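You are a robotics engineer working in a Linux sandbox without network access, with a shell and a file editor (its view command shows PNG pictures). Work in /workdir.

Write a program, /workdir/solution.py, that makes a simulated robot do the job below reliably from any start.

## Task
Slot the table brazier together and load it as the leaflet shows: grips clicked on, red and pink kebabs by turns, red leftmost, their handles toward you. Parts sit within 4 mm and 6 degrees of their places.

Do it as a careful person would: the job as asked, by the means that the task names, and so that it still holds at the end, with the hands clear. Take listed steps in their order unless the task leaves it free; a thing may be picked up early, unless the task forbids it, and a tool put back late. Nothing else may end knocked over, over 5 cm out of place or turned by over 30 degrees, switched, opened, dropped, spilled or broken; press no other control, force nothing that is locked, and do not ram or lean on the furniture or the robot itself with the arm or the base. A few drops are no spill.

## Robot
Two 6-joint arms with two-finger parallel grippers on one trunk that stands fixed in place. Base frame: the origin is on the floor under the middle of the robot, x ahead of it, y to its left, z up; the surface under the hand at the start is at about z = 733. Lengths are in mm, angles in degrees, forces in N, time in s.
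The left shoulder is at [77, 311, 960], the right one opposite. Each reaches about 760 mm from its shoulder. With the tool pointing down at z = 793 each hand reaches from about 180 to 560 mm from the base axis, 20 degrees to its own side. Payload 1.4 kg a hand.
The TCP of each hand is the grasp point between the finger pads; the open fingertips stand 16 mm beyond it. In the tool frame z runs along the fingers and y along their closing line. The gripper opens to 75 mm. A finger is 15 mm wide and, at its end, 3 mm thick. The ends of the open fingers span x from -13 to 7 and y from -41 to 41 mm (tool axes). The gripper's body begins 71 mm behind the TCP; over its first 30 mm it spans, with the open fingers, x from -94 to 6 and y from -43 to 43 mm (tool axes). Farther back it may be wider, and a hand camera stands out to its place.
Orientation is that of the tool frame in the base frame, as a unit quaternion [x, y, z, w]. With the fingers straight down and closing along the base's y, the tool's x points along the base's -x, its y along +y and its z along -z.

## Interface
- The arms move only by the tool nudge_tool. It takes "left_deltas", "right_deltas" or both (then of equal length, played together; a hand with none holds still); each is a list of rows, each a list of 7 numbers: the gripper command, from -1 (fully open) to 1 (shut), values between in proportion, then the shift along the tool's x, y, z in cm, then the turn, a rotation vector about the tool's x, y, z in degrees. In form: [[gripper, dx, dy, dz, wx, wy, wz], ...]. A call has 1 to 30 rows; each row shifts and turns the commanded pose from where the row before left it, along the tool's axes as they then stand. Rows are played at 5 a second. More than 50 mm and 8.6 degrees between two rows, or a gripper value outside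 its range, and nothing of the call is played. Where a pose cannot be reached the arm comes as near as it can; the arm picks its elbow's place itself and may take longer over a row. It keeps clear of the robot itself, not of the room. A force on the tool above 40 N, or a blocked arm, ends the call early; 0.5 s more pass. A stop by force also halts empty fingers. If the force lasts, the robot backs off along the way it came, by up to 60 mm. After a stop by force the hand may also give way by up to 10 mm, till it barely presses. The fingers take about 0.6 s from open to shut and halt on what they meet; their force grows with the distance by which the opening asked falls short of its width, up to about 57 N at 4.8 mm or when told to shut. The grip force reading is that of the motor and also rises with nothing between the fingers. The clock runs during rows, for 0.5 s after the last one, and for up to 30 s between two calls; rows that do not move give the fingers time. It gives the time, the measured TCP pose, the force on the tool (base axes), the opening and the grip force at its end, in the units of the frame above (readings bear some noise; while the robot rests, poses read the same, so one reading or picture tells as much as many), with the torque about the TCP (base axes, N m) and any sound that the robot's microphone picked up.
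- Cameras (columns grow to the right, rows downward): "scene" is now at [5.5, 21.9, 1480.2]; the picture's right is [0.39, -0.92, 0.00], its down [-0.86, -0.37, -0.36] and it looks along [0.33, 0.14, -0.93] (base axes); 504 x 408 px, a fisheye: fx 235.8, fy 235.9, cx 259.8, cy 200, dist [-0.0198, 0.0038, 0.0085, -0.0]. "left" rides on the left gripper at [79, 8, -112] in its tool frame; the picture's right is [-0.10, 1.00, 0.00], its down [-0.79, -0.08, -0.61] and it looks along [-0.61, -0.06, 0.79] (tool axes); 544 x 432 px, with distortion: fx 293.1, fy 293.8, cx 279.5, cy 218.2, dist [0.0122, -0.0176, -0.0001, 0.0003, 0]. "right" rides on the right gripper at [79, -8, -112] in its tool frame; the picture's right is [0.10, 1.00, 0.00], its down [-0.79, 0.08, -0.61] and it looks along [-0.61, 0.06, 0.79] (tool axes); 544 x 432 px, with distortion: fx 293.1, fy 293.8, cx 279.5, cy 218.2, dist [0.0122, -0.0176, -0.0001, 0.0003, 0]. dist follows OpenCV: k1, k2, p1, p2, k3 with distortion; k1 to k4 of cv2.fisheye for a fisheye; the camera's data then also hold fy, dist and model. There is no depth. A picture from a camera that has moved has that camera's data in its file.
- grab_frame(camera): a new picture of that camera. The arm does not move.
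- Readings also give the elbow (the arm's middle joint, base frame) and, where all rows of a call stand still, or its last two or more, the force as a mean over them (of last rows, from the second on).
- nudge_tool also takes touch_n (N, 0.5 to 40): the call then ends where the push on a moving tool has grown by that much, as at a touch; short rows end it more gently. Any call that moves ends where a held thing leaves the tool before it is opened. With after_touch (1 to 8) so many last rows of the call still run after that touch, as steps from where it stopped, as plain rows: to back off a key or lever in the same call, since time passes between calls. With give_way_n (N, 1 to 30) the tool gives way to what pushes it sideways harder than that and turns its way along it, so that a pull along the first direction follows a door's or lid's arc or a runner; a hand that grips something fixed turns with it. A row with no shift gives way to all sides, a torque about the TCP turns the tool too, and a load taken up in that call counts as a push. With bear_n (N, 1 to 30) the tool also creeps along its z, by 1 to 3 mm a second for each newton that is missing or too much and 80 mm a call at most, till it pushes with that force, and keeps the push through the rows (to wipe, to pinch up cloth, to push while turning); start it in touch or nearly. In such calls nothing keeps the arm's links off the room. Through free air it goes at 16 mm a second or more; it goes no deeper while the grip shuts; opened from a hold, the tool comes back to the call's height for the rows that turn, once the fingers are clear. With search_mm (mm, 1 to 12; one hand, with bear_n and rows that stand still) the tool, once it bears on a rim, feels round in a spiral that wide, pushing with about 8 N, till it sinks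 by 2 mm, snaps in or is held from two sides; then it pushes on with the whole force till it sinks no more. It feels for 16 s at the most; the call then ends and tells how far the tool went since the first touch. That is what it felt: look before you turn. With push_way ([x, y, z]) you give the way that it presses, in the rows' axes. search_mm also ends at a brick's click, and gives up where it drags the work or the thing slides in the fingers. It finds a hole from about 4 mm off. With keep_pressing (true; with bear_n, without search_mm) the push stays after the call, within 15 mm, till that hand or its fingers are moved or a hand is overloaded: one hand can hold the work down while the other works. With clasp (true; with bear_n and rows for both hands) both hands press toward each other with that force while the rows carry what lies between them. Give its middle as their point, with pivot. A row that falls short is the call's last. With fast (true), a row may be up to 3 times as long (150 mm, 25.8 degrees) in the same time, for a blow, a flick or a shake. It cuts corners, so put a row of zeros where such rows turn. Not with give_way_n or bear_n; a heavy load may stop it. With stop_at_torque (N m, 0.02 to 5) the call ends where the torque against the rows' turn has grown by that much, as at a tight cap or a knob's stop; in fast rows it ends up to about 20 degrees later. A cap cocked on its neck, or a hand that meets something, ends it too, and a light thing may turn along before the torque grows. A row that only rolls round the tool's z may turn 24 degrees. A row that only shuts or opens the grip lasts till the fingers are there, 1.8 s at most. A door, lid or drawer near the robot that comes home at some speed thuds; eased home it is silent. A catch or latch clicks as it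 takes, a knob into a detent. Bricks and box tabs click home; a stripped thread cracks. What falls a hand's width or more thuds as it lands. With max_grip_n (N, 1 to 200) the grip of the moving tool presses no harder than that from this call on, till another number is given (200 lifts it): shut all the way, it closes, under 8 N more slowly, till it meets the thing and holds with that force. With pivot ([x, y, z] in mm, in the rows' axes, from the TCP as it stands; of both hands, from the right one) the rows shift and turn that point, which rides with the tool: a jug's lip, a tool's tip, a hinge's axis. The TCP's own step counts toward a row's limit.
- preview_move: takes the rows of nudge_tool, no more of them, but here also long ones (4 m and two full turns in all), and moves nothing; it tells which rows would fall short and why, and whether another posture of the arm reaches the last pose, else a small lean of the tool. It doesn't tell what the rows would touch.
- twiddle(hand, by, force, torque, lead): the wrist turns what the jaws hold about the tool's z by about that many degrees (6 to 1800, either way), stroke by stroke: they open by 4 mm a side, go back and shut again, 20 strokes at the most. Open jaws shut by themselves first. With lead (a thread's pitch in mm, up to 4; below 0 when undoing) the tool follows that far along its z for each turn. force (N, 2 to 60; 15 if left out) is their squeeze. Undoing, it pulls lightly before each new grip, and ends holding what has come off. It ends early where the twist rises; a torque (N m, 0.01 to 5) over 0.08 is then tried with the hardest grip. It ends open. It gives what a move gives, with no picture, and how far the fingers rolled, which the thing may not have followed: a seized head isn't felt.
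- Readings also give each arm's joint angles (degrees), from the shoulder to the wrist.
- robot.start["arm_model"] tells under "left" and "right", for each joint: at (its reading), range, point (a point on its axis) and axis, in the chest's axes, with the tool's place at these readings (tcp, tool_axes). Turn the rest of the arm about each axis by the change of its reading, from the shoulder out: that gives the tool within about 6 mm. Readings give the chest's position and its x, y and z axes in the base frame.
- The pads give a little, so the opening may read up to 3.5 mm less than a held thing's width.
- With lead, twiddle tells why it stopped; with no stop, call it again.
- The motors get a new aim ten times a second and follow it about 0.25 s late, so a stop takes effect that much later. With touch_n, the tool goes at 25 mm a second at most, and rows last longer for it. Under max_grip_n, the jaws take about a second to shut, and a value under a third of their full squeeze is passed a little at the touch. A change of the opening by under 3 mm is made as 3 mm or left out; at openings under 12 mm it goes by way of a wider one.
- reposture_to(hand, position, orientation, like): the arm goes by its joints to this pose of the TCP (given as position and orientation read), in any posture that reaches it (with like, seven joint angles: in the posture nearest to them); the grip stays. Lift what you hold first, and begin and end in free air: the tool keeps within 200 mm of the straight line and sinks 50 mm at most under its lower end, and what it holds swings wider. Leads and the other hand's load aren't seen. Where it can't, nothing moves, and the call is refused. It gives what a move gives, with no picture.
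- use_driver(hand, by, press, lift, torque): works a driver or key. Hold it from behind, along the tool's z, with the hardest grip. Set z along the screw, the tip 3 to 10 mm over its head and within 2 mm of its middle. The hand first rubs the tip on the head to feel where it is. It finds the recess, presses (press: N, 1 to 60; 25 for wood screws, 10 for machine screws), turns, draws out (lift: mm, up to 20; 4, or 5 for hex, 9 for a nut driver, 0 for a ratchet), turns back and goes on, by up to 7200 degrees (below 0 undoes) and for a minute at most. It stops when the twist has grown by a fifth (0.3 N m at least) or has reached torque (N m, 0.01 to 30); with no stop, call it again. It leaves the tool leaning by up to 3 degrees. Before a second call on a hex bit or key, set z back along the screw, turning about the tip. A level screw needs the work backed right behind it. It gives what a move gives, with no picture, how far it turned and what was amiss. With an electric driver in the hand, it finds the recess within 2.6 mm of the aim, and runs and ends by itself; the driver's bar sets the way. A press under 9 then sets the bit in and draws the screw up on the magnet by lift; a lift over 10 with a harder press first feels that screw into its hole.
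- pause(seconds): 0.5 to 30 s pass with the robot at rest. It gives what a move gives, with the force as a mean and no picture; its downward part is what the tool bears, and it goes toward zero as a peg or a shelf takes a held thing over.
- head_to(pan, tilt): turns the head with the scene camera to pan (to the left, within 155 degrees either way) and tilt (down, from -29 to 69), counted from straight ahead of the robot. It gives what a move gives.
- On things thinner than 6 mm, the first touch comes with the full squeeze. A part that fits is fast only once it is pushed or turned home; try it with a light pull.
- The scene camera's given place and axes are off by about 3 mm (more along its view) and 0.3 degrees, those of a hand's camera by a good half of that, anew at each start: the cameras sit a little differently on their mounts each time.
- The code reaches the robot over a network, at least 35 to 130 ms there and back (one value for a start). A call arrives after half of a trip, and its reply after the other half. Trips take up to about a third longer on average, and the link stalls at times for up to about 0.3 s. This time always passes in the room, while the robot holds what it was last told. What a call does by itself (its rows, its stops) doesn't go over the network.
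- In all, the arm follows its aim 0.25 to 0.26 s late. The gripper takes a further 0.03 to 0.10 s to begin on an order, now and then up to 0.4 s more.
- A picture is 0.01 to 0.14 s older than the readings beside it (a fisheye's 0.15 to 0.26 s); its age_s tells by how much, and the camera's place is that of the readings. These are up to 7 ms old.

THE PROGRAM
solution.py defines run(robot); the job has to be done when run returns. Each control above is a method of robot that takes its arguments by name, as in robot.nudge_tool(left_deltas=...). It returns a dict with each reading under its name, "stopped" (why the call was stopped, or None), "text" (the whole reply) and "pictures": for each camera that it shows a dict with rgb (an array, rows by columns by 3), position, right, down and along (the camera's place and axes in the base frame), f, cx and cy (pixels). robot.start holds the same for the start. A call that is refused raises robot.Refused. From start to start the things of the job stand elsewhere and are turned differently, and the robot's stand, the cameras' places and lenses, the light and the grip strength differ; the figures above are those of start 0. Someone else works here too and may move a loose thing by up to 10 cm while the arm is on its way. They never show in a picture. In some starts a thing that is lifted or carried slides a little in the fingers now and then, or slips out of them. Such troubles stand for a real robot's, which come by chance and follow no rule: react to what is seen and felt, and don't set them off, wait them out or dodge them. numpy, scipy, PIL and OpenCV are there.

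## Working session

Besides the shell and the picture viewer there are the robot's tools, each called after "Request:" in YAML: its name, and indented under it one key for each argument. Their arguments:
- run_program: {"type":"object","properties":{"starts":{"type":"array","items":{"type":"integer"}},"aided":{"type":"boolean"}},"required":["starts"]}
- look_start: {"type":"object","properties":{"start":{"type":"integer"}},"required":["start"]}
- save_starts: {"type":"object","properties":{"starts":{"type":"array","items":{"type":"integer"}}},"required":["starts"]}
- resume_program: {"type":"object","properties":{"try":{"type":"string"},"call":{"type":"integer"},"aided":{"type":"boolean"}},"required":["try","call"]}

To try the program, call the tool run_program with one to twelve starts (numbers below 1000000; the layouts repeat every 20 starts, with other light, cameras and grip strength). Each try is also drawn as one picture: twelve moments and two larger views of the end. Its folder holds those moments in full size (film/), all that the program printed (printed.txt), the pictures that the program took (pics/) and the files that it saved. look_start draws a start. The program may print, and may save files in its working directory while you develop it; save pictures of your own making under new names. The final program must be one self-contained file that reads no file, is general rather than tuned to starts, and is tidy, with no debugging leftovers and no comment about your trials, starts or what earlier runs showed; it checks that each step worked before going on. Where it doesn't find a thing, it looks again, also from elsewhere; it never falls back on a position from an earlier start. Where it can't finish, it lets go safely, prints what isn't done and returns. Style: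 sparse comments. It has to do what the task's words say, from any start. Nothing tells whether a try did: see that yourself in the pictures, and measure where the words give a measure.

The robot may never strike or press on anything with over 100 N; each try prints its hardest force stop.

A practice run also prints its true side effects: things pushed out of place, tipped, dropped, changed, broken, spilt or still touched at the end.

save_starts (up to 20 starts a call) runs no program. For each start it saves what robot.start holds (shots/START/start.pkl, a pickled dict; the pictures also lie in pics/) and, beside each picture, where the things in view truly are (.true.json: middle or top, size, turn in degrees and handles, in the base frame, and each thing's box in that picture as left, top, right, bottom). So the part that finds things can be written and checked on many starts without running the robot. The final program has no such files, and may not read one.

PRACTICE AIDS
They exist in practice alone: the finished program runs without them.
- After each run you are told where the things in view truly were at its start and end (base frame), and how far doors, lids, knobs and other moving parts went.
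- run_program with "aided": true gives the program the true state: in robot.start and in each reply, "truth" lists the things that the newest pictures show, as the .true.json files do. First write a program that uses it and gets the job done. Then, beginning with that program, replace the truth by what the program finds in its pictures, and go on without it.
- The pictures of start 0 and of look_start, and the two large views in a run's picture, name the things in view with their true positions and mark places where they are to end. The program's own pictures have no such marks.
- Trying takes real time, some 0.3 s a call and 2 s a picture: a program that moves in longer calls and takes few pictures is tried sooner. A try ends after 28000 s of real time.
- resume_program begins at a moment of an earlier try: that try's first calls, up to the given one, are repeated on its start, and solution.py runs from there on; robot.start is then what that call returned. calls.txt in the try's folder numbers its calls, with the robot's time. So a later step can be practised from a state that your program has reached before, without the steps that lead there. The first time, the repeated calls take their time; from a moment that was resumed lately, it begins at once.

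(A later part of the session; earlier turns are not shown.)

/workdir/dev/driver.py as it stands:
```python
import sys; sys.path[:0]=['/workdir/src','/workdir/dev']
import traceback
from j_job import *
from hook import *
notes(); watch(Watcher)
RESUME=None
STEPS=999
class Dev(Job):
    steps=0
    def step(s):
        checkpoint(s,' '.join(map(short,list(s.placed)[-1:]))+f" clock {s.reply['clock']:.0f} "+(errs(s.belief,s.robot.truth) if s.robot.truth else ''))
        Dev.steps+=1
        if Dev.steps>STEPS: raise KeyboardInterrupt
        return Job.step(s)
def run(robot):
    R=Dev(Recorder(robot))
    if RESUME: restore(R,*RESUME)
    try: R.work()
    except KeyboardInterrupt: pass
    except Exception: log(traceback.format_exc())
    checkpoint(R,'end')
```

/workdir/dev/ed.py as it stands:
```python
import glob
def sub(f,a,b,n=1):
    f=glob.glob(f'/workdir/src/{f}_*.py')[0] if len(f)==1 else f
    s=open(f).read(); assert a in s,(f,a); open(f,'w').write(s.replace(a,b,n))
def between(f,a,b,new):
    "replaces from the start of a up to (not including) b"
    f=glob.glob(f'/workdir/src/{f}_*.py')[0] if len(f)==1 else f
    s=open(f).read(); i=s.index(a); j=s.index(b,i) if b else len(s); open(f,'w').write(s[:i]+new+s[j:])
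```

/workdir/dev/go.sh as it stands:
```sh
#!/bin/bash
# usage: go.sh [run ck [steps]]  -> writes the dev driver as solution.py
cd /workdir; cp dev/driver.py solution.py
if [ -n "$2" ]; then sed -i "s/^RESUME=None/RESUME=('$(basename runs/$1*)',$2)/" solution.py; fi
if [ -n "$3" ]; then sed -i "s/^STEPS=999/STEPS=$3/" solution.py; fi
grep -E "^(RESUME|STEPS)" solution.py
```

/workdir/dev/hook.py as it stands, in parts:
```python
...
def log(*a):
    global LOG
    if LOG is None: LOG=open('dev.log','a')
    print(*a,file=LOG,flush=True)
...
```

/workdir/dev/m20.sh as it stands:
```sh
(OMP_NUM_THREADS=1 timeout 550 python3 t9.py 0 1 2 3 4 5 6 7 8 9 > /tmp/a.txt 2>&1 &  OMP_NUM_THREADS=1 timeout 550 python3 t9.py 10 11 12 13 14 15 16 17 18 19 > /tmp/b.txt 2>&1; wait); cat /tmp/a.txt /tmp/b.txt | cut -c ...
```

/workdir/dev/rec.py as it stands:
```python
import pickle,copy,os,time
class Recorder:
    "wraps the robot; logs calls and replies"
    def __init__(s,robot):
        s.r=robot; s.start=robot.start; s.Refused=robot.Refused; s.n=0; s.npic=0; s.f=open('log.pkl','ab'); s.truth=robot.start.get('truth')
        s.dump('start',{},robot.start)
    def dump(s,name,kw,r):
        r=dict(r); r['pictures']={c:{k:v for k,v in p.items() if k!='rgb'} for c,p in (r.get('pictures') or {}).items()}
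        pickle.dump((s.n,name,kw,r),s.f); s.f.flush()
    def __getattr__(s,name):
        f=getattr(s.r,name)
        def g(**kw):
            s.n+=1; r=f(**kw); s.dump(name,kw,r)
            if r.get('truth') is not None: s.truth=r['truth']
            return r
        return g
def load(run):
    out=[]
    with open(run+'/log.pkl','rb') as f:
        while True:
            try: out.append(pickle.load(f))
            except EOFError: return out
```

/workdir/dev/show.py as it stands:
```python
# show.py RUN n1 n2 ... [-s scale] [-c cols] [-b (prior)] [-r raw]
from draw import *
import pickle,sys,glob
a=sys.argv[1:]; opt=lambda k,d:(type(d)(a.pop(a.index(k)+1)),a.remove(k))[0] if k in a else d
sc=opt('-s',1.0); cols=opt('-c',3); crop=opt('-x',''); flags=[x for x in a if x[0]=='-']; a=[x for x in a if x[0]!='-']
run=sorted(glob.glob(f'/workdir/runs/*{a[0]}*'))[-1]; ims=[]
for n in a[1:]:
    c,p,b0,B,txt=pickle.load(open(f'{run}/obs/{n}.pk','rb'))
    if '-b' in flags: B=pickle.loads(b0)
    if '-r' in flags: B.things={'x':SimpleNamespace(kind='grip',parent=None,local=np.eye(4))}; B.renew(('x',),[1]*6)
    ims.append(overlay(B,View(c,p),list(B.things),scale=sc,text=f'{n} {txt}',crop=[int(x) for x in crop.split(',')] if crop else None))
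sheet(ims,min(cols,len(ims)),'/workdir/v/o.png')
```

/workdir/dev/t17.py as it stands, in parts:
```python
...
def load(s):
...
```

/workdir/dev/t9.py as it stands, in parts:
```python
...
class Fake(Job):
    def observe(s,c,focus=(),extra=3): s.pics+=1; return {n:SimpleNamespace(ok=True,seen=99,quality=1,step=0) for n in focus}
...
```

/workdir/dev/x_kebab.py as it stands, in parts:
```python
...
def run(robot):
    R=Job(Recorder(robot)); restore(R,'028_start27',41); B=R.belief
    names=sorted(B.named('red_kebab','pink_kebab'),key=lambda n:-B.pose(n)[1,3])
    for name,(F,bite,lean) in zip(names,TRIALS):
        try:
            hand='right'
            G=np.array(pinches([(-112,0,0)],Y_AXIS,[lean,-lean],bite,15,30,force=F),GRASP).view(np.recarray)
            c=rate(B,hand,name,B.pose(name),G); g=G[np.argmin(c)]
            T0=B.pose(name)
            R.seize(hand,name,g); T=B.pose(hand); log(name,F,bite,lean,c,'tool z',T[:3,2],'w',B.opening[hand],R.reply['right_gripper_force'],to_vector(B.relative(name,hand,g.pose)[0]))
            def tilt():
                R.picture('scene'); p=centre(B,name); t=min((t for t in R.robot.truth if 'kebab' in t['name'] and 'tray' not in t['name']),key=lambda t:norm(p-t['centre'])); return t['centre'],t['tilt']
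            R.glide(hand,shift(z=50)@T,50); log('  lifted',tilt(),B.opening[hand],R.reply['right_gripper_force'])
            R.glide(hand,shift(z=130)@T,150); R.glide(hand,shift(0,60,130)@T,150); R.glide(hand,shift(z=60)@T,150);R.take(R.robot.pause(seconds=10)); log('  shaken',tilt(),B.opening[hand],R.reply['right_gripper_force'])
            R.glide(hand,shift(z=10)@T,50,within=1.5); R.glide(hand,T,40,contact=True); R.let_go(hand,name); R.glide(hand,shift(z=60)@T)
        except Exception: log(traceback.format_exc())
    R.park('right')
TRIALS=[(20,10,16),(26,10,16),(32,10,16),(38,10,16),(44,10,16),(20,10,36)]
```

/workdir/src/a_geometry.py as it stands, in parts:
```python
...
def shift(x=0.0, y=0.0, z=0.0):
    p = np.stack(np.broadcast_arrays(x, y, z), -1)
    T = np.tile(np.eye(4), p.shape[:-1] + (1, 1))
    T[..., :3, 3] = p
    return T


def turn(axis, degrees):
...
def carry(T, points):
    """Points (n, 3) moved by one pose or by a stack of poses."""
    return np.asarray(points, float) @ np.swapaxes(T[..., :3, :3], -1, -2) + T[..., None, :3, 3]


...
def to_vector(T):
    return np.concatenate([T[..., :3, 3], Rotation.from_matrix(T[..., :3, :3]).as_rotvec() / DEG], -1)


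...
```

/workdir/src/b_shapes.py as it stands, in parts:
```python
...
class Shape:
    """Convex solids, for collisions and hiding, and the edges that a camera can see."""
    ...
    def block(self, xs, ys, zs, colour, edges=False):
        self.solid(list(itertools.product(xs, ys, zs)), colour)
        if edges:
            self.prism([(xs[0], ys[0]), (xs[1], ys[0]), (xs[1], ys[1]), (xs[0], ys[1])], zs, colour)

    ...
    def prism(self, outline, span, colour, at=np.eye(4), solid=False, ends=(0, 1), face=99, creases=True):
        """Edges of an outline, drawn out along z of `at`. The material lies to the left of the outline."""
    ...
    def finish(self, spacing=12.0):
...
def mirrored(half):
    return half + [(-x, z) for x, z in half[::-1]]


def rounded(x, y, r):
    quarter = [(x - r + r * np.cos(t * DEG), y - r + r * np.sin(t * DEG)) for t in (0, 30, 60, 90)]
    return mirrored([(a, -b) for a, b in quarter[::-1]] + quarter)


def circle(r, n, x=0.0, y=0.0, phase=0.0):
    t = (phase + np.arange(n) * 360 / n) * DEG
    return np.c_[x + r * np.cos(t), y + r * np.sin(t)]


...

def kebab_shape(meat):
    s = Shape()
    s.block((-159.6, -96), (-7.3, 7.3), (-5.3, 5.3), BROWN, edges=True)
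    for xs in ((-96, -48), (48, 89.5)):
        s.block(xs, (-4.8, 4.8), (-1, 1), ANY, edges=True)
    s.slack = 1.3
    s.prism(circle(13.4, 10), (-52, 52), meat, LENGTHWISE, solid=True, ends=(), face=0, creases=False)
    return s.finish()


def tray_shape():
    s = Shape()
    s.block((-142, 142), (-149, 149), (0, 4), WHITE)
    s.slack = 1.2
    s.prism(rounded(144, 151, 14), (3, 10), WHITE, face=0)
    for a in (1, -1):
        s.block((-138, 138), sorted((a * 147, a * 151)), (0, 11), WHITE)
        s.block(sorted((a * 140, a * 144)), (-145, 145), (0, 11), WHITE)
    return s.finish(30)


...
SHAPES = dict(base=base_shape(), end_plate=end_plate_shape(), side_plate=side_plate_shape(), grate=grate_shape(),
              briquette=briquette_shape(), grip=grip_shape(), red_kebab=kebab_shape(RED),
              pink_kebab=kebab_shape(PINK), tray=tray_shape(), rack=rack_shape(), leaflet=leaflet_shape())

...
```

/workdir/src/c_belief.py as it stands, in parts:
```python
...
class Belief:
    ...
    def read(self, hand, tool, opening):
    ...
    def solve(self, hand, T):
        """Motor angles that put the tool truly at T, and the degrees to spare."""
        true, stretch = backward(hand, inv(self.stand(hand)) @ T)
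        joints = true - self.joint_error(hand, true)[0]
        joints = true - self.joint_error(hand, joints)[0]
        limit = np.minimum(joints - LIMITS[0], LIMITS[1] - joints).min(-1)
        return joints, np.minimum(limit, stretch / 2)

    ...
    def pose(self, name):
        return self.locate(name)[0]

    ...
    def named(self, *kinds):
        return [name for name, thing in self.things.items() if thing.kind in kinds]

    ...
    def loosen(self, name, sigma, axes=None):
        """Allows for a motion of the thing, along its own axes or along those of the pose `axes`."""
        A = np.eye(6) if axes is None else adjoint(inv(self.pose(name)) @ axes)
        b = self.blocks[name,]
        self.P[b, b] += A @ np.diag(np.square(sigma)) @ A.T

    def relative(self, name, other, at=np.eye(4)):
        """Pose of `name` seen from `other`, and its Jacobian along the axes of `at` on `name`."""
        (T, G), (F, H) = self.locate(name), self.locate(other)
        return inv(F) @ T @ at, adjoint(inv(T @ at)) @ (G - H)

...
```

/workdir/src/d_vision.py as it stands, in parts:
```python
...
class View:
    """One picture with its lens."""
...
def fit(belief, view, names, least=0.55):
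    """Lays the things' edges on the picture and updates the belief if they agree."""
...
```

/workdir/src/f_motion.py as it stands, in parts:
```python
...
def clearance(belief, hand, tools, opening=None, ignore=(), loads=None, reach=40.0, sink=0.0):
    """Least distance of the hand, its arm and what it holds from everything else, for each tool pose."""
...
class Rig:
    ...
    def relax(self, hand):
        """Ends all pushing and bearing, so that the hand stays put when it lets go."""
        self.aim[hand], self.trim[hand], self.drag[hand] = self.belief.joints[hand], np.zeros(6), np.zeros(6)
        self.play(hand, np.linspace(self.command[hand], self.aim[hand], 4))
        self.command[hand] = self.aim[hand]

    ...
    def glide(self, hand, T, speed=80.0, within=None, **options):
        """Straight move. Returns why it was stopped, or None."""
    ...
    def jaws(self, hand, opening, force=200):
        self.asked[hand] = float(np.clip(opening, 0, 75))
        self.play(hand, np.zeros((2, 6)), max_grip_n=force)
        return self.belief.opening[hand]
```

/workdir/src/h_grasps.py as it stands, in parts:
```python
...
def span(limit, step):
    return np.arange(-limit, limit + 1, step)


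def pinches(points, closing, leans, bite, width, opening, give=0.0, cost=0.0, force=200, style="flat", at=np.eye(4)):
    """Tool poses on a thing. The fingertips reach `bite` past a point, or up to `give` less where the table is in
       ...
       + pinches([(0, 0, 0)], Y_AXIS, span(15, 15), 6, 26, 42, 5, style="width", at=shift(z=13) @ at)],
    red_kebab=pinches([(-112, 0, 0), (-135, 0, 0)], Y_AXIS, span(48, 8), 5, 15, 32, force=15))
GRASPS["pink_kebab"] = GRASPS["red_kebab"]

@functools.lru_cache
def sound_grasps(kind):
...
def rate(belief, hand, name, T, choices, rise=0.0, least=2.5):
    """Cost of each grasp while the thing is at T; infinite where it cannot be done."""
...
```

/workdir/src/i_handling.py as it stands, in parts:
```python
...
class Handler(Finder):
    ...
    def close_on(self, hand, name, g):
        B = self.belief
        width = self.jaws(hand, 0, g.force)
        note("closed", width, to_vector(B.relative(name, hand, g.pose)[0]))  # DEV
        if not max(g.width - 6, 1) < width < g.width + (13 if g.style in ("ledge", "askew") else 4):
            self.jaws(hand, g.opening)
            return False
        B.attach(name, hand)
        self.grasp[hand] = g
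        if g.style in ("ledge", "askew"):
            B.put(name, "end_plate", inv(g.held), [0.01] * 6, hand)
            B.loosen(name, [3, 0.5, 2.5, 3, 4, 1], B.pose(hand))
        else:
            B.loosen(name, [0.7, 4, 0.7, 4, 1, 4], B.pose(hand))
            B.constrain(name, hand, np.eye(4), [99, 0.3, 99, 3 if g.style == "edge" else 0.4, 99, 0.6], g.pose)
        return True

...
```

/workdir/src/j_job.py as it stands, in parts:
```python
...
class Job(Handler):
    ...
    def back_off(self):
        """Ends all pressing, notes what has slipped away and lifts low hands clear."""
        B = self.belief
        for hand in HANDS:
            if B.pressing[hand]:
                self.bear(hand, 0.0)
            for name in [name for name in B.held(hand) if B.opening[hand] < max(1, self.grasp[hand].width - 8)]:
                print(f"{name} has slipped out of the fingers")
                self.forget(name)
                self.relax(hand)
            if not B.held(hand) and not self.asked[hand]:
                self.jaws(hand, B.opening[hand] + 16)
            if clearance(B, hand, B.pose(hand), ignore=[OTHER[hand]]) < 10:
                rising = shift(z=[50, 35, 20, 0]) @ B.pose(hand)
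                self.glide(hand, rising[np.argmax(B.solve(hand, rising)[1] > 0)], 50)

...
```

```bash
cd /workdir; grep -v "^  \[\|at grasp\|    closed" runs/032*/dev.log | cut -c1-200
```

```text
red_kebab3 20 10 16 [inf inf inf inf] tool z [-0.3 -0.1 -1. ] w 14.8 17.4 [-0.9  0.  -1.3  0.   0.1  0. ]
  lifted ([428.0, -104.0, 801.0], 0) 14.8 17.0
Traceback (most recent call last):
  File "solution.py", line 19, in run
    R.glide(hand,shift(z=130)@T,150); R.glide(hand,shift(0,60,130)@T,150); R.glide(hand,shift(z=60)@T,150);R.take(R.robot.pause(seconds=10)); log('  shaken',tilt(),B.opening[hand],R.reply['right_gripp
                                      ~~~~~~~^^^^^^^^^^^^^^^^^^^^^^^^^^^^
  File "/workdir/src/f_motion.py", line 274, in glide
    raise Setback("out of reach")
f_motion.Setback: out of reach

red_kebab1 26 10 16 [inf inf inf inf] tool z [-0.3 -0.1 -1. ] w 14.8 22.7 [ 0.1 -0.  -1.2 -0.  -0.   0. ]
  lifted ([444.0, -149.0, 802.0], 1) 14.8 23.4
Traceback (most recent call last):
  File "solution.py", line 19, in run
    R.glide(hand,shift(z=130)@T,150); R.glide(hand,shift(0,60,130)@T,150); R.glide(hand,shift(z=60)@T,150);R.take(R.robot.pause(seconds=10)); log('  shaken',tilt(),B.opening[hand],R.reply['right_gripp
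                                      ~~~~~~~^^^^^^^^^^^^^^^^^^^^^^^^^^^^
  File "/workdir/src/f_motion.py", line 274, in glide
    raise Setback("out of reach")
f_motion.Setback: out of reach

Traceback (most recent call last):
  File "solution.py", line 15, in run
    R.seize(hand,name,g); T=B.pose(hand); log(name,F,bite,lean,c,'tool z',T[:3,2],'w',B.opening[hand],R.reply['right_gripper_force'],to_vector(B.relative(name,hand,g.pose)[0]))
    ~~~~~~~^^^^^^^^^^^^^
  File "/workdir/src/i_handling.py", line 65, in seize
    raise Setback(f"missed {name}")
f_motion.Setback: missed pink_kebab1

Traceback (most recent call last):
  File "solution.py", line 15, in run
    R.seize(hand,name,g); T=B.pose(hand); log(name,F,bite,lean,c,'tool z',T[:3,2],'w',B.opening[hand],R.reply['right_gripper_force'],to_vector(B.relative(name,hand,g.pose)[0]))
    ~~~~~~~^^^^^^^^^^^^^
  File "/workdir/src/i_handling.py", line 65, in seize
    raise Setback(f"missed {name}")
f_motion.Setback: missed pink_kebab3

red_kebab2 44 10 16 [inf inf inf inf] tool z [-0.3 -0.1 -1. ] w 13.3 30.4 [-0.6 -0.  -1.7  0.  -0.1  0. ]
  lifted ([482.0, -284.0, 800.0], 0) 12.5 31.6
  shaken ([483.0, -283.0, 810.0], 0) 12.5 31.2
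Traceback (most recent call last):
  File "solution.py", line 15, in run
    R.seize(hand,name,g); T=B.pose(hand); log(name,F,bite,lean,c,'tool z',T[:3,2],'w',B.opening[hand],R.reply['right_gripper_force'],to_vector(B.relative(name,hand,g.pose)[0]))
    ~~~~~~~^^^^^^^^^^^^^
  File "/workdir/src/i_handling.py", line 55, in seize
    self.go(hand, over(high))
    ~~~~~~~^^^^^^^^^^^^^^^^^^
  File "/workdir/src/f_motion.py", line 260, in go
    raise Setback("out of reach")
f_motion.Setback: out of reach
```

```bash
cd /workdir/dev; grep "closed\|at grasp" ../runs/032*/dev.log; cat > t30.py <<'E'
from hook import *
from j_job import *
d=pickle.load(open('/workdir/runs/028_start27/ck41.pk','rb')); B=d['belief']
print(B.pose('tray')[:3,3])
for name in B.named('red_kebab','pink_kebab'):
    T=B.pose(name); print(name,carry(T,[(-112,0,0)])[0],end=' ')
    for bite in (5,8,10):
        G=np.array(pinches([(-112,0,0)],Y_AXIS,[16,-16],bite,15,30),GRASP).view(np.recarray)
        print(clearance(B,'right',T@G.pose,30,(name,'left'),{},12,12),end=' ')
    print(B.solve('right',T@G.pose)[1])
E
python3 t30.py
```

```text
    at grasp [-0.3 -0.2  0.2]
    closed 14.8 [-0.9  0.5 -1.3  0.3  0.1  0.6]
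    at grasp [-0.4 -0.4 -0.8]
    closed 14.8 [ 0.1  0.7 -1.2 -0.3 -0.   0.5]
    at grasp [-0.9  0.4 -0.3]
    closed 8.6 [ 0.6 -0.6 -1.3 -0.  -0.2 -0.2]
    at grasp [ 0.3  0.4 -0.9]
    closed 6.0 [ 0.2 -0.  -1.5 -0.1  0.1 -0.1]
    at grasp [-1.6  0.8  0.3]
    closed 13.3 [-0.6 -0.7 -1.7 -0.  -0.1  0.1]
[ 464.8 -219.5  733. ]
red_kebab1 [ 370.  -174.8  751.2] [7.2 6.9 7.2 7. ] [4.4 4.  4.3 4.1] [2.4 2.1 2.4 2.2] [ 25.3  51.9 -53.6 -55.6]
red_kebab2 [ 411.2 -310.4  750.5] [6.8 6.5 6.8 6.6] [3.9 3.6 3.9 3.7] [2.  1.7 2.  1.7] [ 23.3  56.5 -40.7 -46.5]
red_kebab3 [ 356.2 -129.5  750.6] [6.6 6.2 6.5 6.3] [3.7 3.3 3.6 3.4] [1.8 1.4 1.7 1.5] [ 24.8  53.7 -43.7 -48.3]
pink_kebab1 [ 383.7 -219.7  751.1] [7.2 6.9 7.1 6.9] [4.3 4.  4.3 4. ] [2.4 2.1 2.3 2.1] [ 25.6  51.5 -60.1 -60.9]
pink_kebab2 [ 425.  -355.6  750.4] [6.8 6.4 6.7 6.5] [3.9 3.5 3.8 3.6] [1.9 1.6 1.9 1.7] [ 20.7  61.8 -32.2 -39.7]
pink_kebab3 [ 397.7 -264.9  750.6] [6.8 6.5 6.8 6.6] [3.9 3.6 3.9 3.7] [2.  1.7 2.  1.7] [ 24.8  53.2 -50.1 -53.6]
```

```bash
cd /workdir; python3 - <<'E'
s=open('dev/x_kebab.py').read()
s=s.replace("c=rate(B,hand,name,B.pose(name),G); g=G[np.argmin(c)]","c=-B.solve(hand,B.pose(name)@G.pose)[1]; g=G[np.argmin(c)]")
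s=s.replace("R.glide(hand,shift(z=130)@T,150); R.glide(hand,shift(0,60,130)@T,150)","R.glide(hand,shift(z=100)@T,150); R.glide(hand,shift(0,80,100)@T,150)")
s=s.replace("[(20,10,16),(26,10,16),(32,10,16),(38,10,16),(44,10,16),(20,10,36)]","[(12,10,16),(15,10,16),(13,10,16),(17,10,16),(30,10,16),(21,10,16)]")
open('solution.py','w').write(s); open('dev/x_kebab.py','w').write(s)
E
```

```text
(no output)
```

Request:
resume_program:
  try: "028_start27"
  call: 41
  aided: true

```text
start 27: the program ran to its end; ended at 266 s after 106 calls; force stops 0; side effects: mangal minced broken; mangal minced broken; mangal minced broken; picture: runs/033_start27/film.png
truly, at the start (base frame, mm): brazier base middle [487.0, 194.0, 747.0], turned -178.0 degrees; brazier end plate middle [500.0, 480.0, 801.0], turned -90.0 degrees; notched side plate middle [390.0, 480.0, 776.0], turned -90.0 degrees; brazier end plate middle [555.0, 480.0, 801.0], turned -90.0 degrees; notched side plate middle [445.0, 480.0, 776.0], turned -90.0 degrees; coal grate middle [267.0, 498.0, 749.0], turned -84.0 degrees; charcoal briquette middle [242.0, 286.0, 749.0], turned 60.0 degrees; charcoal briquette middle [286.0, 174.0, 749.0], turned -96.0 degrees; lamb cube kebab middle [429.0, -104.0, 751.0], turned -73.0 degrees; minced kebab middle [456.0, -194.0, 751.0], turned -73.0 degrees; lamb cube kebab middle [443.0, -149.0, 751.0], turned -73.0 degrees; minced kebab middle [496.0, -329.0, 751.0], turned -73.0 degrees; lamb cube kebab middle [483.0, -284.0, 751.0], turned -73.0 degrees; minced kebab middle [469.0, -239.0, 751.0], turned -73.0 degrees; wooden carrying grip middle [275.0, 77.0, 739.0], turned 93.0 degrees; wooden carrying grip middle [235.0, -214.0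, 739.0], turned 100.0 degrees
truly, at the end (base frame, mm): brazier base middle [487.0, 194.0, 747.0], turned -178.0 degrees; brazier end plate middle [500.0, 480.0, 801.0], turned -90.0 degrees; notched side plate middle [390.0, 480.0, 776.0], turned -90.0 degrees; brazier end plate middle [555.0, 480.0, 801.0], turned -90.0 degrees; notched side plate middle [445.0, 480.0, 776.0], turned -90.0 degrees; coal grate middle [267.0, 498.0, 749.0], turned -84.0 degrees; charcoal briquette middle [242.0, 286.0, 749.0], turned 60.0 degrees; charcoal briquette middle [286.0, 174.0, 749.0], turned -96.0 degrees; lamb cube kebab middle [427.0, -102.0, 751.0], turned -64.0 degrees; minced kebab middle [455.0, -193.0, 751.0], turned -73.0 degrees; lamb cube kebab middle [445.0, -137.0, 751.0], turned -57.0 degrees; minced kebab middle [496.0, -330.0, 751.0], turned -74.0 degrees; lamb cube kebab middle [482.0, -283.0, 751.0], turned -73.0 degrees; minced kebab middle [469.0, -239.0, 751.0], turned -73.0 degrees; wooden carrying grip middle [275.0, 77.0, 739.0], turned 93.0 degrees; wooden carrying grip middle [235.0, -214.0, 739.0], turned 100.0 degrees
```

```bash
cd /workdir; grep -v "^  \[\|at grasp\|    closed\|^  File\|^    " runs/033*/dev.log | cut -c1-200
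```

```text
red_kebab3 12 10 16 [-24.8 -53.7  43.7  48.3] tool z [ 0.3  0.1 -1. ] w 15.1 13.9 [ 0.3  0.  -0.2 -0.   0.   0. ]
  lifted ([428.0, -106.0, 800.0], 0) 15.1 14.9
  shaken ([429.0, -105.0, 812.0], 0) 15.1 14.7
red_kebab1 15 10 16 [-25.3 -51.9  53.5  55.5] tool z [ 0.3  0.1 -1. ] w 15.1 14.2 [-1.3 -0.  -0.4  0.  -0.2  0. ]
  lifted ([442.0, -149.0, 800.0], 0) 15.1 14.5
  shaken ([442.0, -150.0, 810.0], 0) 15.1 14.2
pink_kebab1 13 10 16 [-25.6 -51.6  60.1  60.9] tool z [ 0.3  0.1 -1. ] w 12.0 8.2 [-0.8 -0.  -0.3  0.   0.3  0. ]
  lifted ([451.0, -192.0, 777.0], 18) 9.4 10.4
  shaken ([450.0, -183.0, 783.0], 21) 9.1 8.4
pink_kebab3 17 10 16 [-24.6 -53.5  50.2  53.7] tool z [ 0.3  0.1 -1. ] w 11.7 11.2 [ 0.2 -0.   0.2 -0.  -0.3 -0. ]
  lifted ([469.0, -239.0, 798.0], 2) 8.6 12.6
  shaken ([465.0, -242.0, 783.0], 21) 8.6 11.9
red_kebab2 30 10 16 [-23.1 -56.8  41.   46.7] tool z [ 0.3  0.1 -1. ] w 13.8 25.0 [ 0.5 -0.  -1.3  0.  -0.1  0. ]
  lifted ([482.0, -282.0, 800.0], 0) 13.8 25.7
  shaken ([479.0, -284.0, 808.0], 1) 13.8 25.5
Traceback (most recent call last):
f_motion.Setback: missed pink_kebab2
```

```bash
cd /workdir/dev; python3 - <<'E'
from ed import *
sub('i','''        self.relax(hand)
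        self.jaws(hand, self.grasp[hand].opening)''','''        self.relax(hand)
        self.jaws(hand, self.grasp[hand].opening, self.grasp[hand].force)''')
sub('i','''            self.jaws(hand, g.opening)
            return False''','''            self.jaws(hand, g.opening, g.force)
            return False''')
s=open('x_kebab.py').read()
s=s.replace("names=sorted(B.named('red_kebab','pink_kebab')","names=sorted(B.named('pink_kebab')").replace("(F,bite,lean)","(F,x,bite,lean)").replace("[(-112,0,0)],Y_AXIS,[lean,-lean],bite,15,30","[(x,0,0)],Y_AXIS,[lean,-lean],bite,27,35")
s=s[:s.index('TRIALS=')]+"TRIALS=[(3,-15,8,16),(4,-40,4,40),(5.5,-15,8,16)]\n"
s=s.replace("c=-B.solve(hand,B.pose(name)@G.pose)[1]","c=-B.solve(hand,B.pose(name)@G.pose)[1]-100*(B.pose(name)@G.pose)[:,0,2]").replace("R.glide(hand,shift(z=130)","R.glide(hand,shift(z=100)")
s=s.replace("log('  lifted',","R.observe(hand,[name]); log('  lifted',to_vector(B.relative(name,hand,g.pose)[0]),")
open('../solution.py','w').write(s); open('x_kebab.py','w').write(s)
E
```

```text
(no output)
```

Request:
resume_program:
  try: "028_start27"
  call: 41
  aided: true

```text
start 27: the program ran to its end; ended at 195 s after 62 calls; force stops 0; side effects: none; picture: runs/034_start27/film.png
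truly, at the start (base frame, mm): brazier base middle [487.0, 194.0, 747.0], turned -178.0 degrees; brazier end plate middle [500.0, 480.0, 801.0], turned -90.0 degrees; notched side plate middle [390.0, 480.0, 776.0], turned -90.0 degrees; brazier end plate middle [555.0, 480.0, 801.0], turned -90.0 degrees; notched side plate middle [445.0, 480.0, 776.0], turned -90.0 degrees; coal grate middle [267.0, 498.0, 749.0], turned -84.0 degrees; charcoal briquette middle [242.0, 286.0, 749.0], turned 60.0 degrees; charcoal briquette middle [286.0, 174.0, 749.0], turned -96.0 degrees; lamb cube kebab middle [429.0, -104.0, 751.0], turned -73.0 degrees; minced kebab middle [456.0, -194.0, 751.0], turned -73.0 degrees; lamb cube kebab middle [443.0, -149.0, 751.0], turned -73.0 degrees; minced kebab middle [496.0, -329.0, 751.0], turned -73.0 degrees; lamb cube kebab middle [483.0, -284.0, 751.0], turned -73.0 degrees; minced kebab middle [469.0, -239.0, 751.0], turned -73.0 degrees; wooden carrying grip middle [275.0, 77.0, 739.0], turned 93.0 degrees; wooden carrying grip middle [235.0, -214.0, 739.0], turned 100.0 degrees
truly, at the end (base frame, mm): brazier base middle [487.0, 194.0, 747.0], turned -178.0 degrees; brazier end plate middle [500.0, 480.0, 801.0], turned -90.0 degrees; notched side plate middle [390.0, 480.0, 776.0], turned -90.0 degrees; brazier end plate middle [555.0, 480.0, 801.0], turned -90.0 degrees; notched side plate middle [445.0, 480.0, 776.0], turned -90.0 degrees; coal grate middle [267.0, 498.0, 749.0], turned -84.0 degrees; charcoal briquette middle [242.0, 286.0, 749.0], turned 60.0 degrees; charcoal briquette middle [286.0, 174.0, 749.0], turned -96.0 degrees; lamb cube kebab middle [429.0, -104.0, 751.0], turned -73.0 degrees; minced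 kebab middle [456.0, -194.0, 751.0], turned -74.0 degrees; lamb cube kebab middle [443.0, -149.0, 751.0], turned -73.0 degrees; minced kebab middle [497.0, -329.0, 751.0], turned -73.0 degrees; lamb cube kebab middle [483.0, -284.0, 751.0], turned -73.0 degrees; minced kebab middle [468.0, -240.0, 751.0], turned -74.0 degrees; wooden carrying grip middle [275.0, 77.0, 739.0], turned 93.0 degrees; wooden carrying grip middle [235.0, -214.0, 739.0], turned 100.0 degrees
```

```bash
cd /workdir; grep -v "at grasp\|^  File\|^      " runs/034*/dev.log | cut -c1-200
```

```text
  [45] R T:16/100/0.4 r2:17/72/0.6 r3:17/85/0.9 p1*:17/98/0.8
    closed 22.6 [-0.7  0.4 -0.6 -0.  -0.1 -0.1]
pink_kebab1 3 8 16 [ 34.5 -87.   34.6  87.7] tool z [ 0.3  0.1 -1. ] w 22.6 4.5 [-0.7  0.  -0.6 -0.  -0.1 -0. ]
  [51] R T:16/100/1.4 r3:18/81/0.7 r2:17/82/0.3 p1*:15/97/2.0
  lifted [-4.4 -0.   5.2  0.2 -8.3  0.9] ([455.0, -195.0, 801.0], 0) 22.6 5.2
  shaken ([456.0, -195.0, 812.0], 0) 22.6 4.9
  [66] R r2:23/88/0.7 p2:22/84/1.3 p1:22/42/0.9 p3*:19/79/0.7
    closed 22.9 [ 1.1  0.7  0.4 -0.3 -0.1 -0. ]
pink_kebab3 4 4 40 [ 101.1 -105.9   -8.1  119.4] tool z [ 0.6  0.2 -0.8] w 22.9 4.5 [ 1.1  0.   0.4 -0.  -0.1 -0. ]
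  [72] R r1:19/80/0.5 T:11/100/1.4 p1:15/51/0.1 p3*:17/90/1.8
  lifted [-3.8  0.1  5.5  0.  -2.6  0.3] ([469.0, -240.0, 802.0], 0) 22.9 4.7
  shaken ([467.0, -241.0, 809.0], 1) 22.9 4.7
  [86] R p3:18/73/0.3 T:10/100/0.4 r2:14/85/0.2 p2*:17/95/1.2
    closed 22.9 [-1.2 -1.  -0.   0.1 -0.   0.1]
pink_kebab2 5.5 8 16 [ 43.9 -73.   13.3  70.6] tool z [ 0.3  0.1 -1. ] w 22.9 4.6 [-1.2 -0.   0.   0.  -0.   0. ]
  [91] R p3:18/78/0.3 T:10/100/0.2 r2:13/89/1.0 p2*:15/94/1.8
  lifted [-4.  -0.1  5.7  0.2 -6.8  0.8] ([495.0, -328.0, 800.0], 0) 22.9 4.5
  shaken ([495.0, -329.0, 810.0], 0) 22.9 5.1
```

```bash
cd /workdir/dev; python3 show.py 034 45 51 66 72 -s 1.2 -c 2
```

```text
(no output)
```

View /workdir/v/o.png

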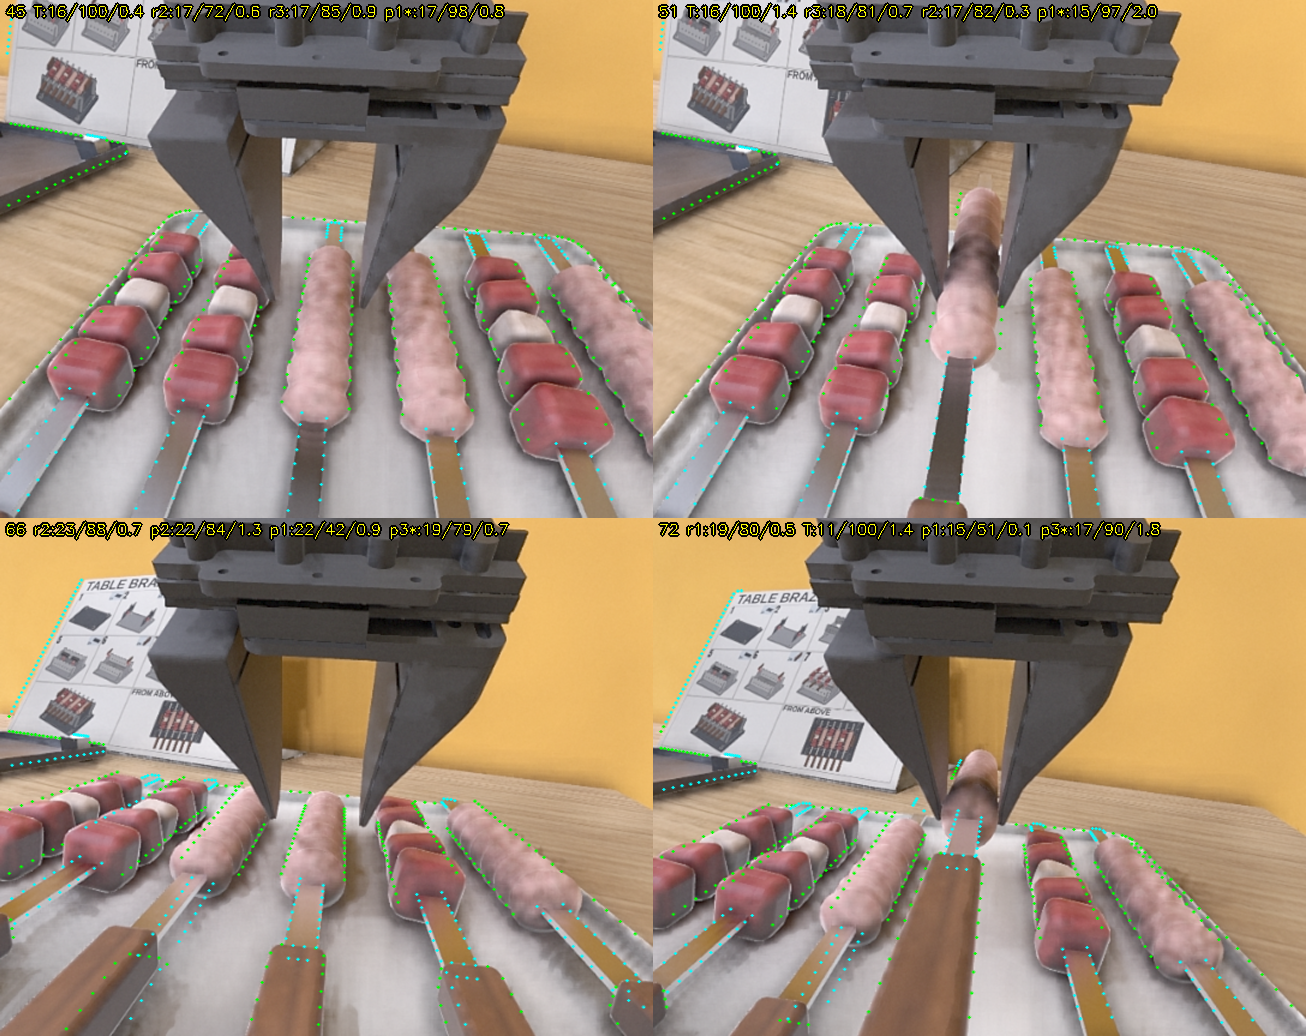

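```bash
cd /workdir/dev; cat > t31.py <<'E'
from hook import *
from j_job import *
import glob,copy
OBS=[]
for run in ('032','033','034','031'):
    for f in sorted(glob.glob(f'/workdir/runs/{run}*/obs/*.pk')):
        c,pic,before,after,txt=pickle.load(open(f,'rb'))
        if c in HANDS and ('r' in ''.join(w[0] for w in txt.split() if '*' in w) or 'p' in ''.join(w[0] for w in txt.split() if '*' in w)): OBS.append((f[14:17]+':'+f.split('/')[-1],View(c,pic),pickle.loads(before),after,txt))
print(len(OBS))
def shape(meat,p):
    s=Shape()
    s.prism(rounded(p['hw'],p['hh'],p['hr'])[::1] if 0 else mirrored([(p['hw']-p['hr'],-p['hh']),(p['hw'],p['hr']-p['hh']),(p['hw'],p['hh']-p['hr']),(p['hw']-p['hr'],p['hh'])]),(p['h0'],p['h1']),BROWN,LENGTHWISE,solid=True,face=0,creases=False) if p['hr'] else s.block((p['h0'],p['h1']),(-p['hw'],p['hw']),(-p['hh'],p['hh']),BROWN,edges=True)
    for xs in ((p['h1'],-48),(48,89.5)): s.block(xs,(-p['bw'],p['bw']),(-1,1),ANY,edges=True)
    s.slack=1.3
    s.prism(circle(p['rp'] if meat==PINK else p['rr'],10),(-52,52),meat,LENGTHWISE,solid=True,ends=(),face=0,creases=False)
    return s.finish()
def score(p,show=False):
    SHAPES['red_kebab']=shape(RED,p); SHAPES['pink_kebab']=shape(PINK,p); tot=0; W=0
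    for tag,view,before,after,txt in OBS:
        B=copy.deepcopy(after)
        for n in B.named('red_kebab','pink_kebab'):
            held=B.things[n].parent in HANDS
            if held:
                if tag[:3] in('032','033','031'): continue
                B=copy.deepcopy(before)
            x,P=B.x.copy(),B.P.copy()
            if not held: B.loosen(n,[1,1,.5,1,.3,.5])
            f=fit(B,view,[n],0)
            if f.seen>8:
                tot+=f.close*f.seen*(3 if held else 1); W+=f.seen*(3 if held else 1)
                if show and held: print(tag,round(f.quality,2),round(f.step,1),to_vector(inv(before.relative(n,view.camera)[0])@B.relative(n,view.camera)[0]))
            B.x,B.P=x,P
            if held: B=copy.deepcopy(after)
    return tot/W
if __name__=='__main__':
    p=dict(hw=7.3,hh=5.3,hr=0,h0=-159.6,h1=-96,bw=4.8,rp=13.4,rr=13.4)
    print(score(p,True))
    for k,vals in (('rp',(11.4,11.9,12.4)),('rr',(12.6,14.2,15)),('bw',(4.5,5.1)),('hh',(4.8,5.8)),('hw',(7,7.6)),('h1',(-97,-95))):
        r={v:round(score({**p,k:v}),4) for v in (p[k],)+vals}; p[k]=max(r,key=r.get); print(k,r,flush=True)
    print(score(p,True))
    for hr,hh,hw in ((1.5,5.5,7.5),(1.5,6,7.5),(2,6.5,7.5),(2,6,7.5)): print(hr,hh,hw,score({**p,'hr':hr,'hh':hh,'hw':hw}))
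E
OMP_NUM_THREADS=1 timeout 550 python3 t31.py
```

```text
19
034:51.pk 0.59 1.1 [ 0.8 -0.  -0.   0.1  0.2 -0.4]
034:72.pk 0.8 2.5 [ 0.3  0.   0.2  0.3 -1.9 -0.2]
034:91.pk 0.66 0.9 [ 0.4 -0.  -0.1  0.1  0.1 -0.4]
0.6536830154013734
rp {13.4: np.float64(0.6537), 11.4: np.float64(0.6581), 11.9: np.float64(0.6651), 12.4: np.float64(0.6694)}
rr {13.4: np.float64(0.6694), 12.6: np.float64(0.6637), 14.2: np.float64(0.6734), 15: np.float64(0.675)}
bw {4.8: np.float64(0.675), 4.5: np.float64(0.6749), 5.1: np.float64(0.6697)}
hh {5.3: np.float64(0.675), 4.8: np.float64(0.6498), 5.8: np.float64(0.6689)}
hw {7.3: np.float64(0.675), 7: np.float64(0.6651), 7.6: np.float64(0.6616)}
h1 {-96: np.float64(0.675), -97: np.float64(0.6609), -95: np.float64(0.6647)}
034:51.pk 0.77 1.1 [ 0.9 -0.  -0.1  0.1  0.2 -0.4]
034:72.pk 0.81 2.5 [ 0.3  0.1  0.3  0.3 -1.9 -0.2]
034:91.pk 0.83 0.9 [ 0.4 -0.  -0.1  0.1  0.1 -0.4]
0.6749637649061611
1.5 5.5 7.5 0.6786121089758415
1.5 6 7.5 0.6938957897731926
2 6.5 7.5 0.6905737955786136
2 6 7.5 0.6848981402150317
```

```bash
cd /workdir/dev; python3 - <<'E'
from ed import *
between('b','def kebab_shape','def tray_shape','''def kebab_shape(meat, radius):
    s = Shape()
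    s.prism(mirrored([(6, -6), (7.5, -4.5), (7.5, 4.5), (6, 6)]), (-159.6, -96), BROWN, LENGTHWISE, solid=True, face=0,
            creases=False)
    for xs in ((-96, -48), (48, 89.5)):
        s.block(xs, (-4.7, 4.7), (-1, 1), ANY, edges=True)
    s.slack = 1.3
    s.prism(circle(radius, 10), (-52, 52), meat, LENGTHWISE, solid=True, ends=(), face=0, creases=False)
    return s.finish()


''')
sub('b','kebab_shape(RED)','kebab_shape(RED, 14.4)')
sub('b','kebab_shape(PINK)','kebab_shape(PINK, 12.2)')
between('h','    red_kebab=pinches','@functools','''    red_kebab=pinches([(-112, 0, 0), (-125, 0, 0)], Y_AXIS, span(48, 8), 8, 15, 32, force=22),
    # Mince dents under any grip that could hold the skewer level by its handle.
    pink_kebab=[row for roll in (0, 10, -10) for row in pinches(
        [(-20, 0, 0), (-41, 0, 0)], Y_AXIS, span(48, 8), 6, 23, 32, 0, abs(roll) / 10, 4, "edge", turn("x", roll))])


''')
E
bash m20.sh
```

```text
0 [484.1  69.8] 2 L_L0 LR1 L0 L1 L0 L0 L1 RL0 RL1 R0 R1 R2 R0 R1 R2  calls 274 pics 89 14s
1 [466.6 -73.5] 0 R_R_R_R_L0 LR1 L0 R1 L0 L0 R1 R0 LR1 R0 R1 R2 R0 R1 R2  calls 327 pics 95 24s
2 [454.  22.] -1 L0 LR1 L0 L1 L0 L0 R1 RL0 R1 R0 R1 R2 R0 R1 R2  calls 256 pics 83 13s
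3 [513.  92.] 5 L0 LR1 L0 L1 L0 L0 L1 RL0 RL_R1 R0 R1 R2 R0 R1 R2  calls 288 pics 91 16s
4 [482.6  91.1] 4 R_L0 LR1 L0 L1 L0 L0 L1 R_RL0 R_LR1 L0 R1 R2 R0 R1 R2  calls 322 pics 97 22s
5 [483.  -2.] -1 L0 LR1 L0 L1 L0 L0 R1 RL0 RL_R1 R0 R1 R2 R0 R1 R2  calls 309 pics 91 16s
6 [488.  82.] -1 L0 LR1 L0 L1 L0 L0 L1 RL0 RL1 L0 R1 R2 R0 R1 R2  calls 279 pics 87 15s
7 [469.2 121.4] 12 L_L_L0 L1 L0 L1 L0 L0 L_L1 L_RL0 R_LR1 L0 R1 R2 R0 R1 R2  calls 346 pics 99 30s
8 [519.  -0.] 12 L0 LR1 L0 L1 L0 L0 L1 RL0 LR1 R0 R1 R2 R0 R1 R2  calls 282 pics 87 14s
9 [483.6  47.4] 2 R_L_R_L0 LR1 L0 L1 L0 L0 R1 RL0 RL1 R0 R1 R2 R0 R1 R2  calls 324 pics 95 23s
10 [463.5  87.9] 2 L_L0 L1 L0 L1 L0 L0 L1 RL0 LR1 L0 R1 R2 R0 R1 R2  calls 268 pics 85 14s
11 [496.9  77.4] 5 L_L_L0 LR1 L0 L1 L0 L0 L1 L0 RL1 R0 R1 R2 R0 R1 R2  calls 285 pics 89 18s
12 [466.3   7.8] 11 L_L0 LR1 L0 L1 L_L0 L0 R1 R_RL0 R_LR1 R0 R1 R2 R0 R1 R2  calls 343 pics 101 22s
13 [493.  84.] -1 L0 LR1 L0 L1 L0 L0 L1 L0 R_LR1 L0 R1 R2 R0 R1 R2  calls 272 pics 87 18s
14 [500.3  85.8] 7 L_L0 LR1 L0 L1 L0 L0 L1 L0 RL1 L0 R1 R2 R0 R1 R2  calls 300 pics 85 15s
15 [492.4  59.9] 13 L_L_L_L0 LR1 L0 L1 L0 L0 L1 RL0 R1 R0 R1 R2 R0 R1 R2  calls 325 pics 89 17s
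16 [507.7  57.6] 11 L_LR0 LR1 L0 L1 L0 L0 L1 L0 R1 R0 R1 R2 R0 R1 R2  calls 284 pics 85 14s
17 [491.  90.] 4 LRL0 LR1 L0 L1 L0 L0 R_L1 RL0 R_LR1 L0 R1 R2 R0 R1 R2  calls 326 pics 103 24s
18 [506.7 -12.3] -11 L_R_R_L0 LR1 L0 LR1 L0 R0 R1 RL0 R1 R0 R1 R2 R0 R1 R2  calls 321 pics 97 28s
19 [511.8  57.9] 12 L_L0 LR1 L0 L1 L0 L0 L1 RL0 R1 R0 R1 R2 R0 R1 R2  calls 277 pics 85 13s
```

```bash
cd /workdir; bash dev/go.sh
```

```text
RESUME=None
STEPS=999
```

Request:
run_program:
  starts: [22,36]
  aided: true

```text
start 22: the program ran to its end; ended at 1009 s after 520 calls; force stops 0; side effects: none; picture: runs/035_start22/film.png
truly, at the start (base frame, mm): brazier base middle [454.0, 22.0, 747.0], turned -91.0 degrees; brazier end plate middle [500.0, 330.0, 801.0], turned -90.0 degrees; notched side plate middle [390.0, 330.0, 776.0], turned -90.0 degrees; brazier end plate middle [630.0, 291.0, 750.0], turned 16.0 degrees; notched side plate middle [445.0, 330.0, 776.0], turned -90.0 degrees; coal grate middle [290.0, 341.0, 749.0], turned 95.0 degrees; charcoal briquette middle [255.0, -1.0, 749.0], turned -130.0 degrees; charcoal briquette middle [251.0, -118.0, 749.0], turned 87.0 degrees; lamb cube kebab middle [434.0, -199.0, 751.0], turned -84.0 degrees; minced kebab middle [444.0, -293.0, 751.0], turned -84.0 degrees; lamb cube kebab middle [439.0, -246.0, 751.0], turned -84.0 degrees; minced kebab middle [458.0, -433.0, 751.0], turned -84.0 degrees; lamb cube kebab middle [453.0, -386.0, 751.0], turned -84.0 degrees; minced kebab middle [449.0, -340.0, 751.0], turned -84.0 degrees; wooden carrying grip middle [236.0, -213.0, 739.0], turned -39.0 degrees; wooden carrying grip middle [243.0, -406.0, 746.0], turned -109.0 degrees
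truly, at the end (base frame, mm): brazier base middle [454.0, 22.0, 747.0], turned -91.0 degrees; brazier end plate middle [454.0, 144.0, 803.0], turned 179.0 degrees; notched side plate middle [388.0, 23.0, 809.0], turned 90.0 degrees; brazier end plate middle [452.0, -99.0, 804.0], turned -1.0 degrees; notched side plate middle [518.0, 22.0, 809.0], turned 90.0 degrees; coal grate middle [454.0, 23.0, 791.0], turned 90.0 degrees; charcoal briquette middle [453.0, -45.0, 794.0], turned -91.0 degrees; charcoal briquette middle [457.0, 89.0, 795.0], turned 90.0 degrees; lamb cube kebab middle [434.0, -199.0, 751.0], turned -84.0 degrees; minced kebab middle [444.0, -293.0, 751.0], turned -84.0 degrees; lamb cube kebab middle [439.0, -246.0, 751.0], turned -84.0 degrees; minced kebab middle [458.0, -433.0, 751.0], turned -84.0 degrees; lamb cube kebab middle [453.0, -386.0, 751.0], turned -84.0 degrees; minced kebab middle [449.0, -340.0, 751.0], turned -84.0 degrees; wooden carrying grip middle [454.0, 144.0, 863.0], turned 179.0 degrees; wooden carrying grip middle [265.0, -1.0, 746.0], turned 68.0 degrees
setback: grip1 does not go in
setback: grip1 does not go in
setback: grip1 does not go in
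setback: grip1 does not go in
setback: grip1 does not go in
setback: grip1 does not go in
setback: grip1 does not go in
setback: grip1 does not go in
not done: red_kebab1, red_kebab2, red_kebab3, pink_kebab1, pink_kebab2, pink_kebab3, grip1

start 36: the program ran to its end; ended at 988 s after 571 calls; force stops 0; side effects: none; picture: runs/035_start36/film.png
truly, at the start (base frame, mm): brazier base middle [531.0, 50.0, 747.0], turned -94.0 degrees; brazier end plate middle [663.0, 389.0, 749.0], turned 91.0 degrees; notched side plate middle [440.0, 380.0, 776.0], turned -90.0 degrees; brazier end plate middle [620.0, 495.0, 759.0], turned -89.0 degrees; notched side plate middle [495.0, 380.0, 776.0], turned -90.0 degrees; coal grate middle [322.0, 345.0, 749.0], turned -86.0 degrees; charcoal briquette middle [305.0, 74.0, 749.0], turned 28.0 degrees; charcoal briquette middle [359.0, -66.0, 749.0], turned -111.0 degrees; lamb cube kebab middle [493.0, -205.0, 751.0], turned -78.0 degrees; minced kebab middle [512.0, -297.0, 751.0], turned -78.0 degrees; lamb cube kebab middle [503.0, -251.0, 751.0], turned -78.0 degrees; minced kebab middle [540.0, -435.0, 751.0], turned -78.0 degrees; lamb cube kebab middle [531.0, -389.0, 751.0], turned -78.0 degrees; minced kebab middle [521.0, -343.0, 751.0], turned -78.0 degrees; wooden carrying grip middle [280.0, -121.0, 746.0], turned -99.0 degrees; wooden carrying grip middle [291.0, -287.0, 746.0], turned -64.0 degrees
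truly, at the end (base frame, mm): brazier base middle [510.0, 48.0, 747.0], turned -81.0 degrees; brazier end plate middle [490.0, 168.0, 803.0], turned 9.0 degrees; notched side plate middle [445.0, 37.0, 808.0], turned 99.0 degrees; brazier end plate middle [529.0, -72.0, 803.0], turned -171.0 degrees; notched side plate middle [574.0, 59.0, 808.0], turned 99.0 degrees; coal grate middle [511.0, 49.0, 791.0], turned -81.0 degrees; charcoal briquette middle [498.0, 114.0, 795.0], turned -81.0 degrees; charcoal briquette middle [522.0, -19.0, 795.0], turned -80.0 degrees; lamb cube kebab middle [457.0, 135.0, 839.0], turned -81.0 degrees; minced kebab middle [462.0, 98.0, 839.0], turned -81.0 degrees; lamb cube kebab middle [471.0, 61.0, 839.0], turned -81.0 degrees; minced kebab middle [490.0, -51.0, 839.0], turned -81.0 degrees; lamb cube kebab middle [484.0, -13.0, 839.0], turned -80.0 degrees; minced kebab middle [477.0, 23.0, 839.0], turned -81.0 degrees; wooden carrying grip middle [490.0, 168.0, 863.0], turned 9.0 degrees; wooden carrying grip middle [529.0, -72.0, 863.0], turned 9.0 degrees
setback: the move was stopped
pink_kebab1 has slipped out of the fingers
pink_kebab2 does not sit right
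pink_kebab2 does not sit right
the brazier is assembled and loaded
```

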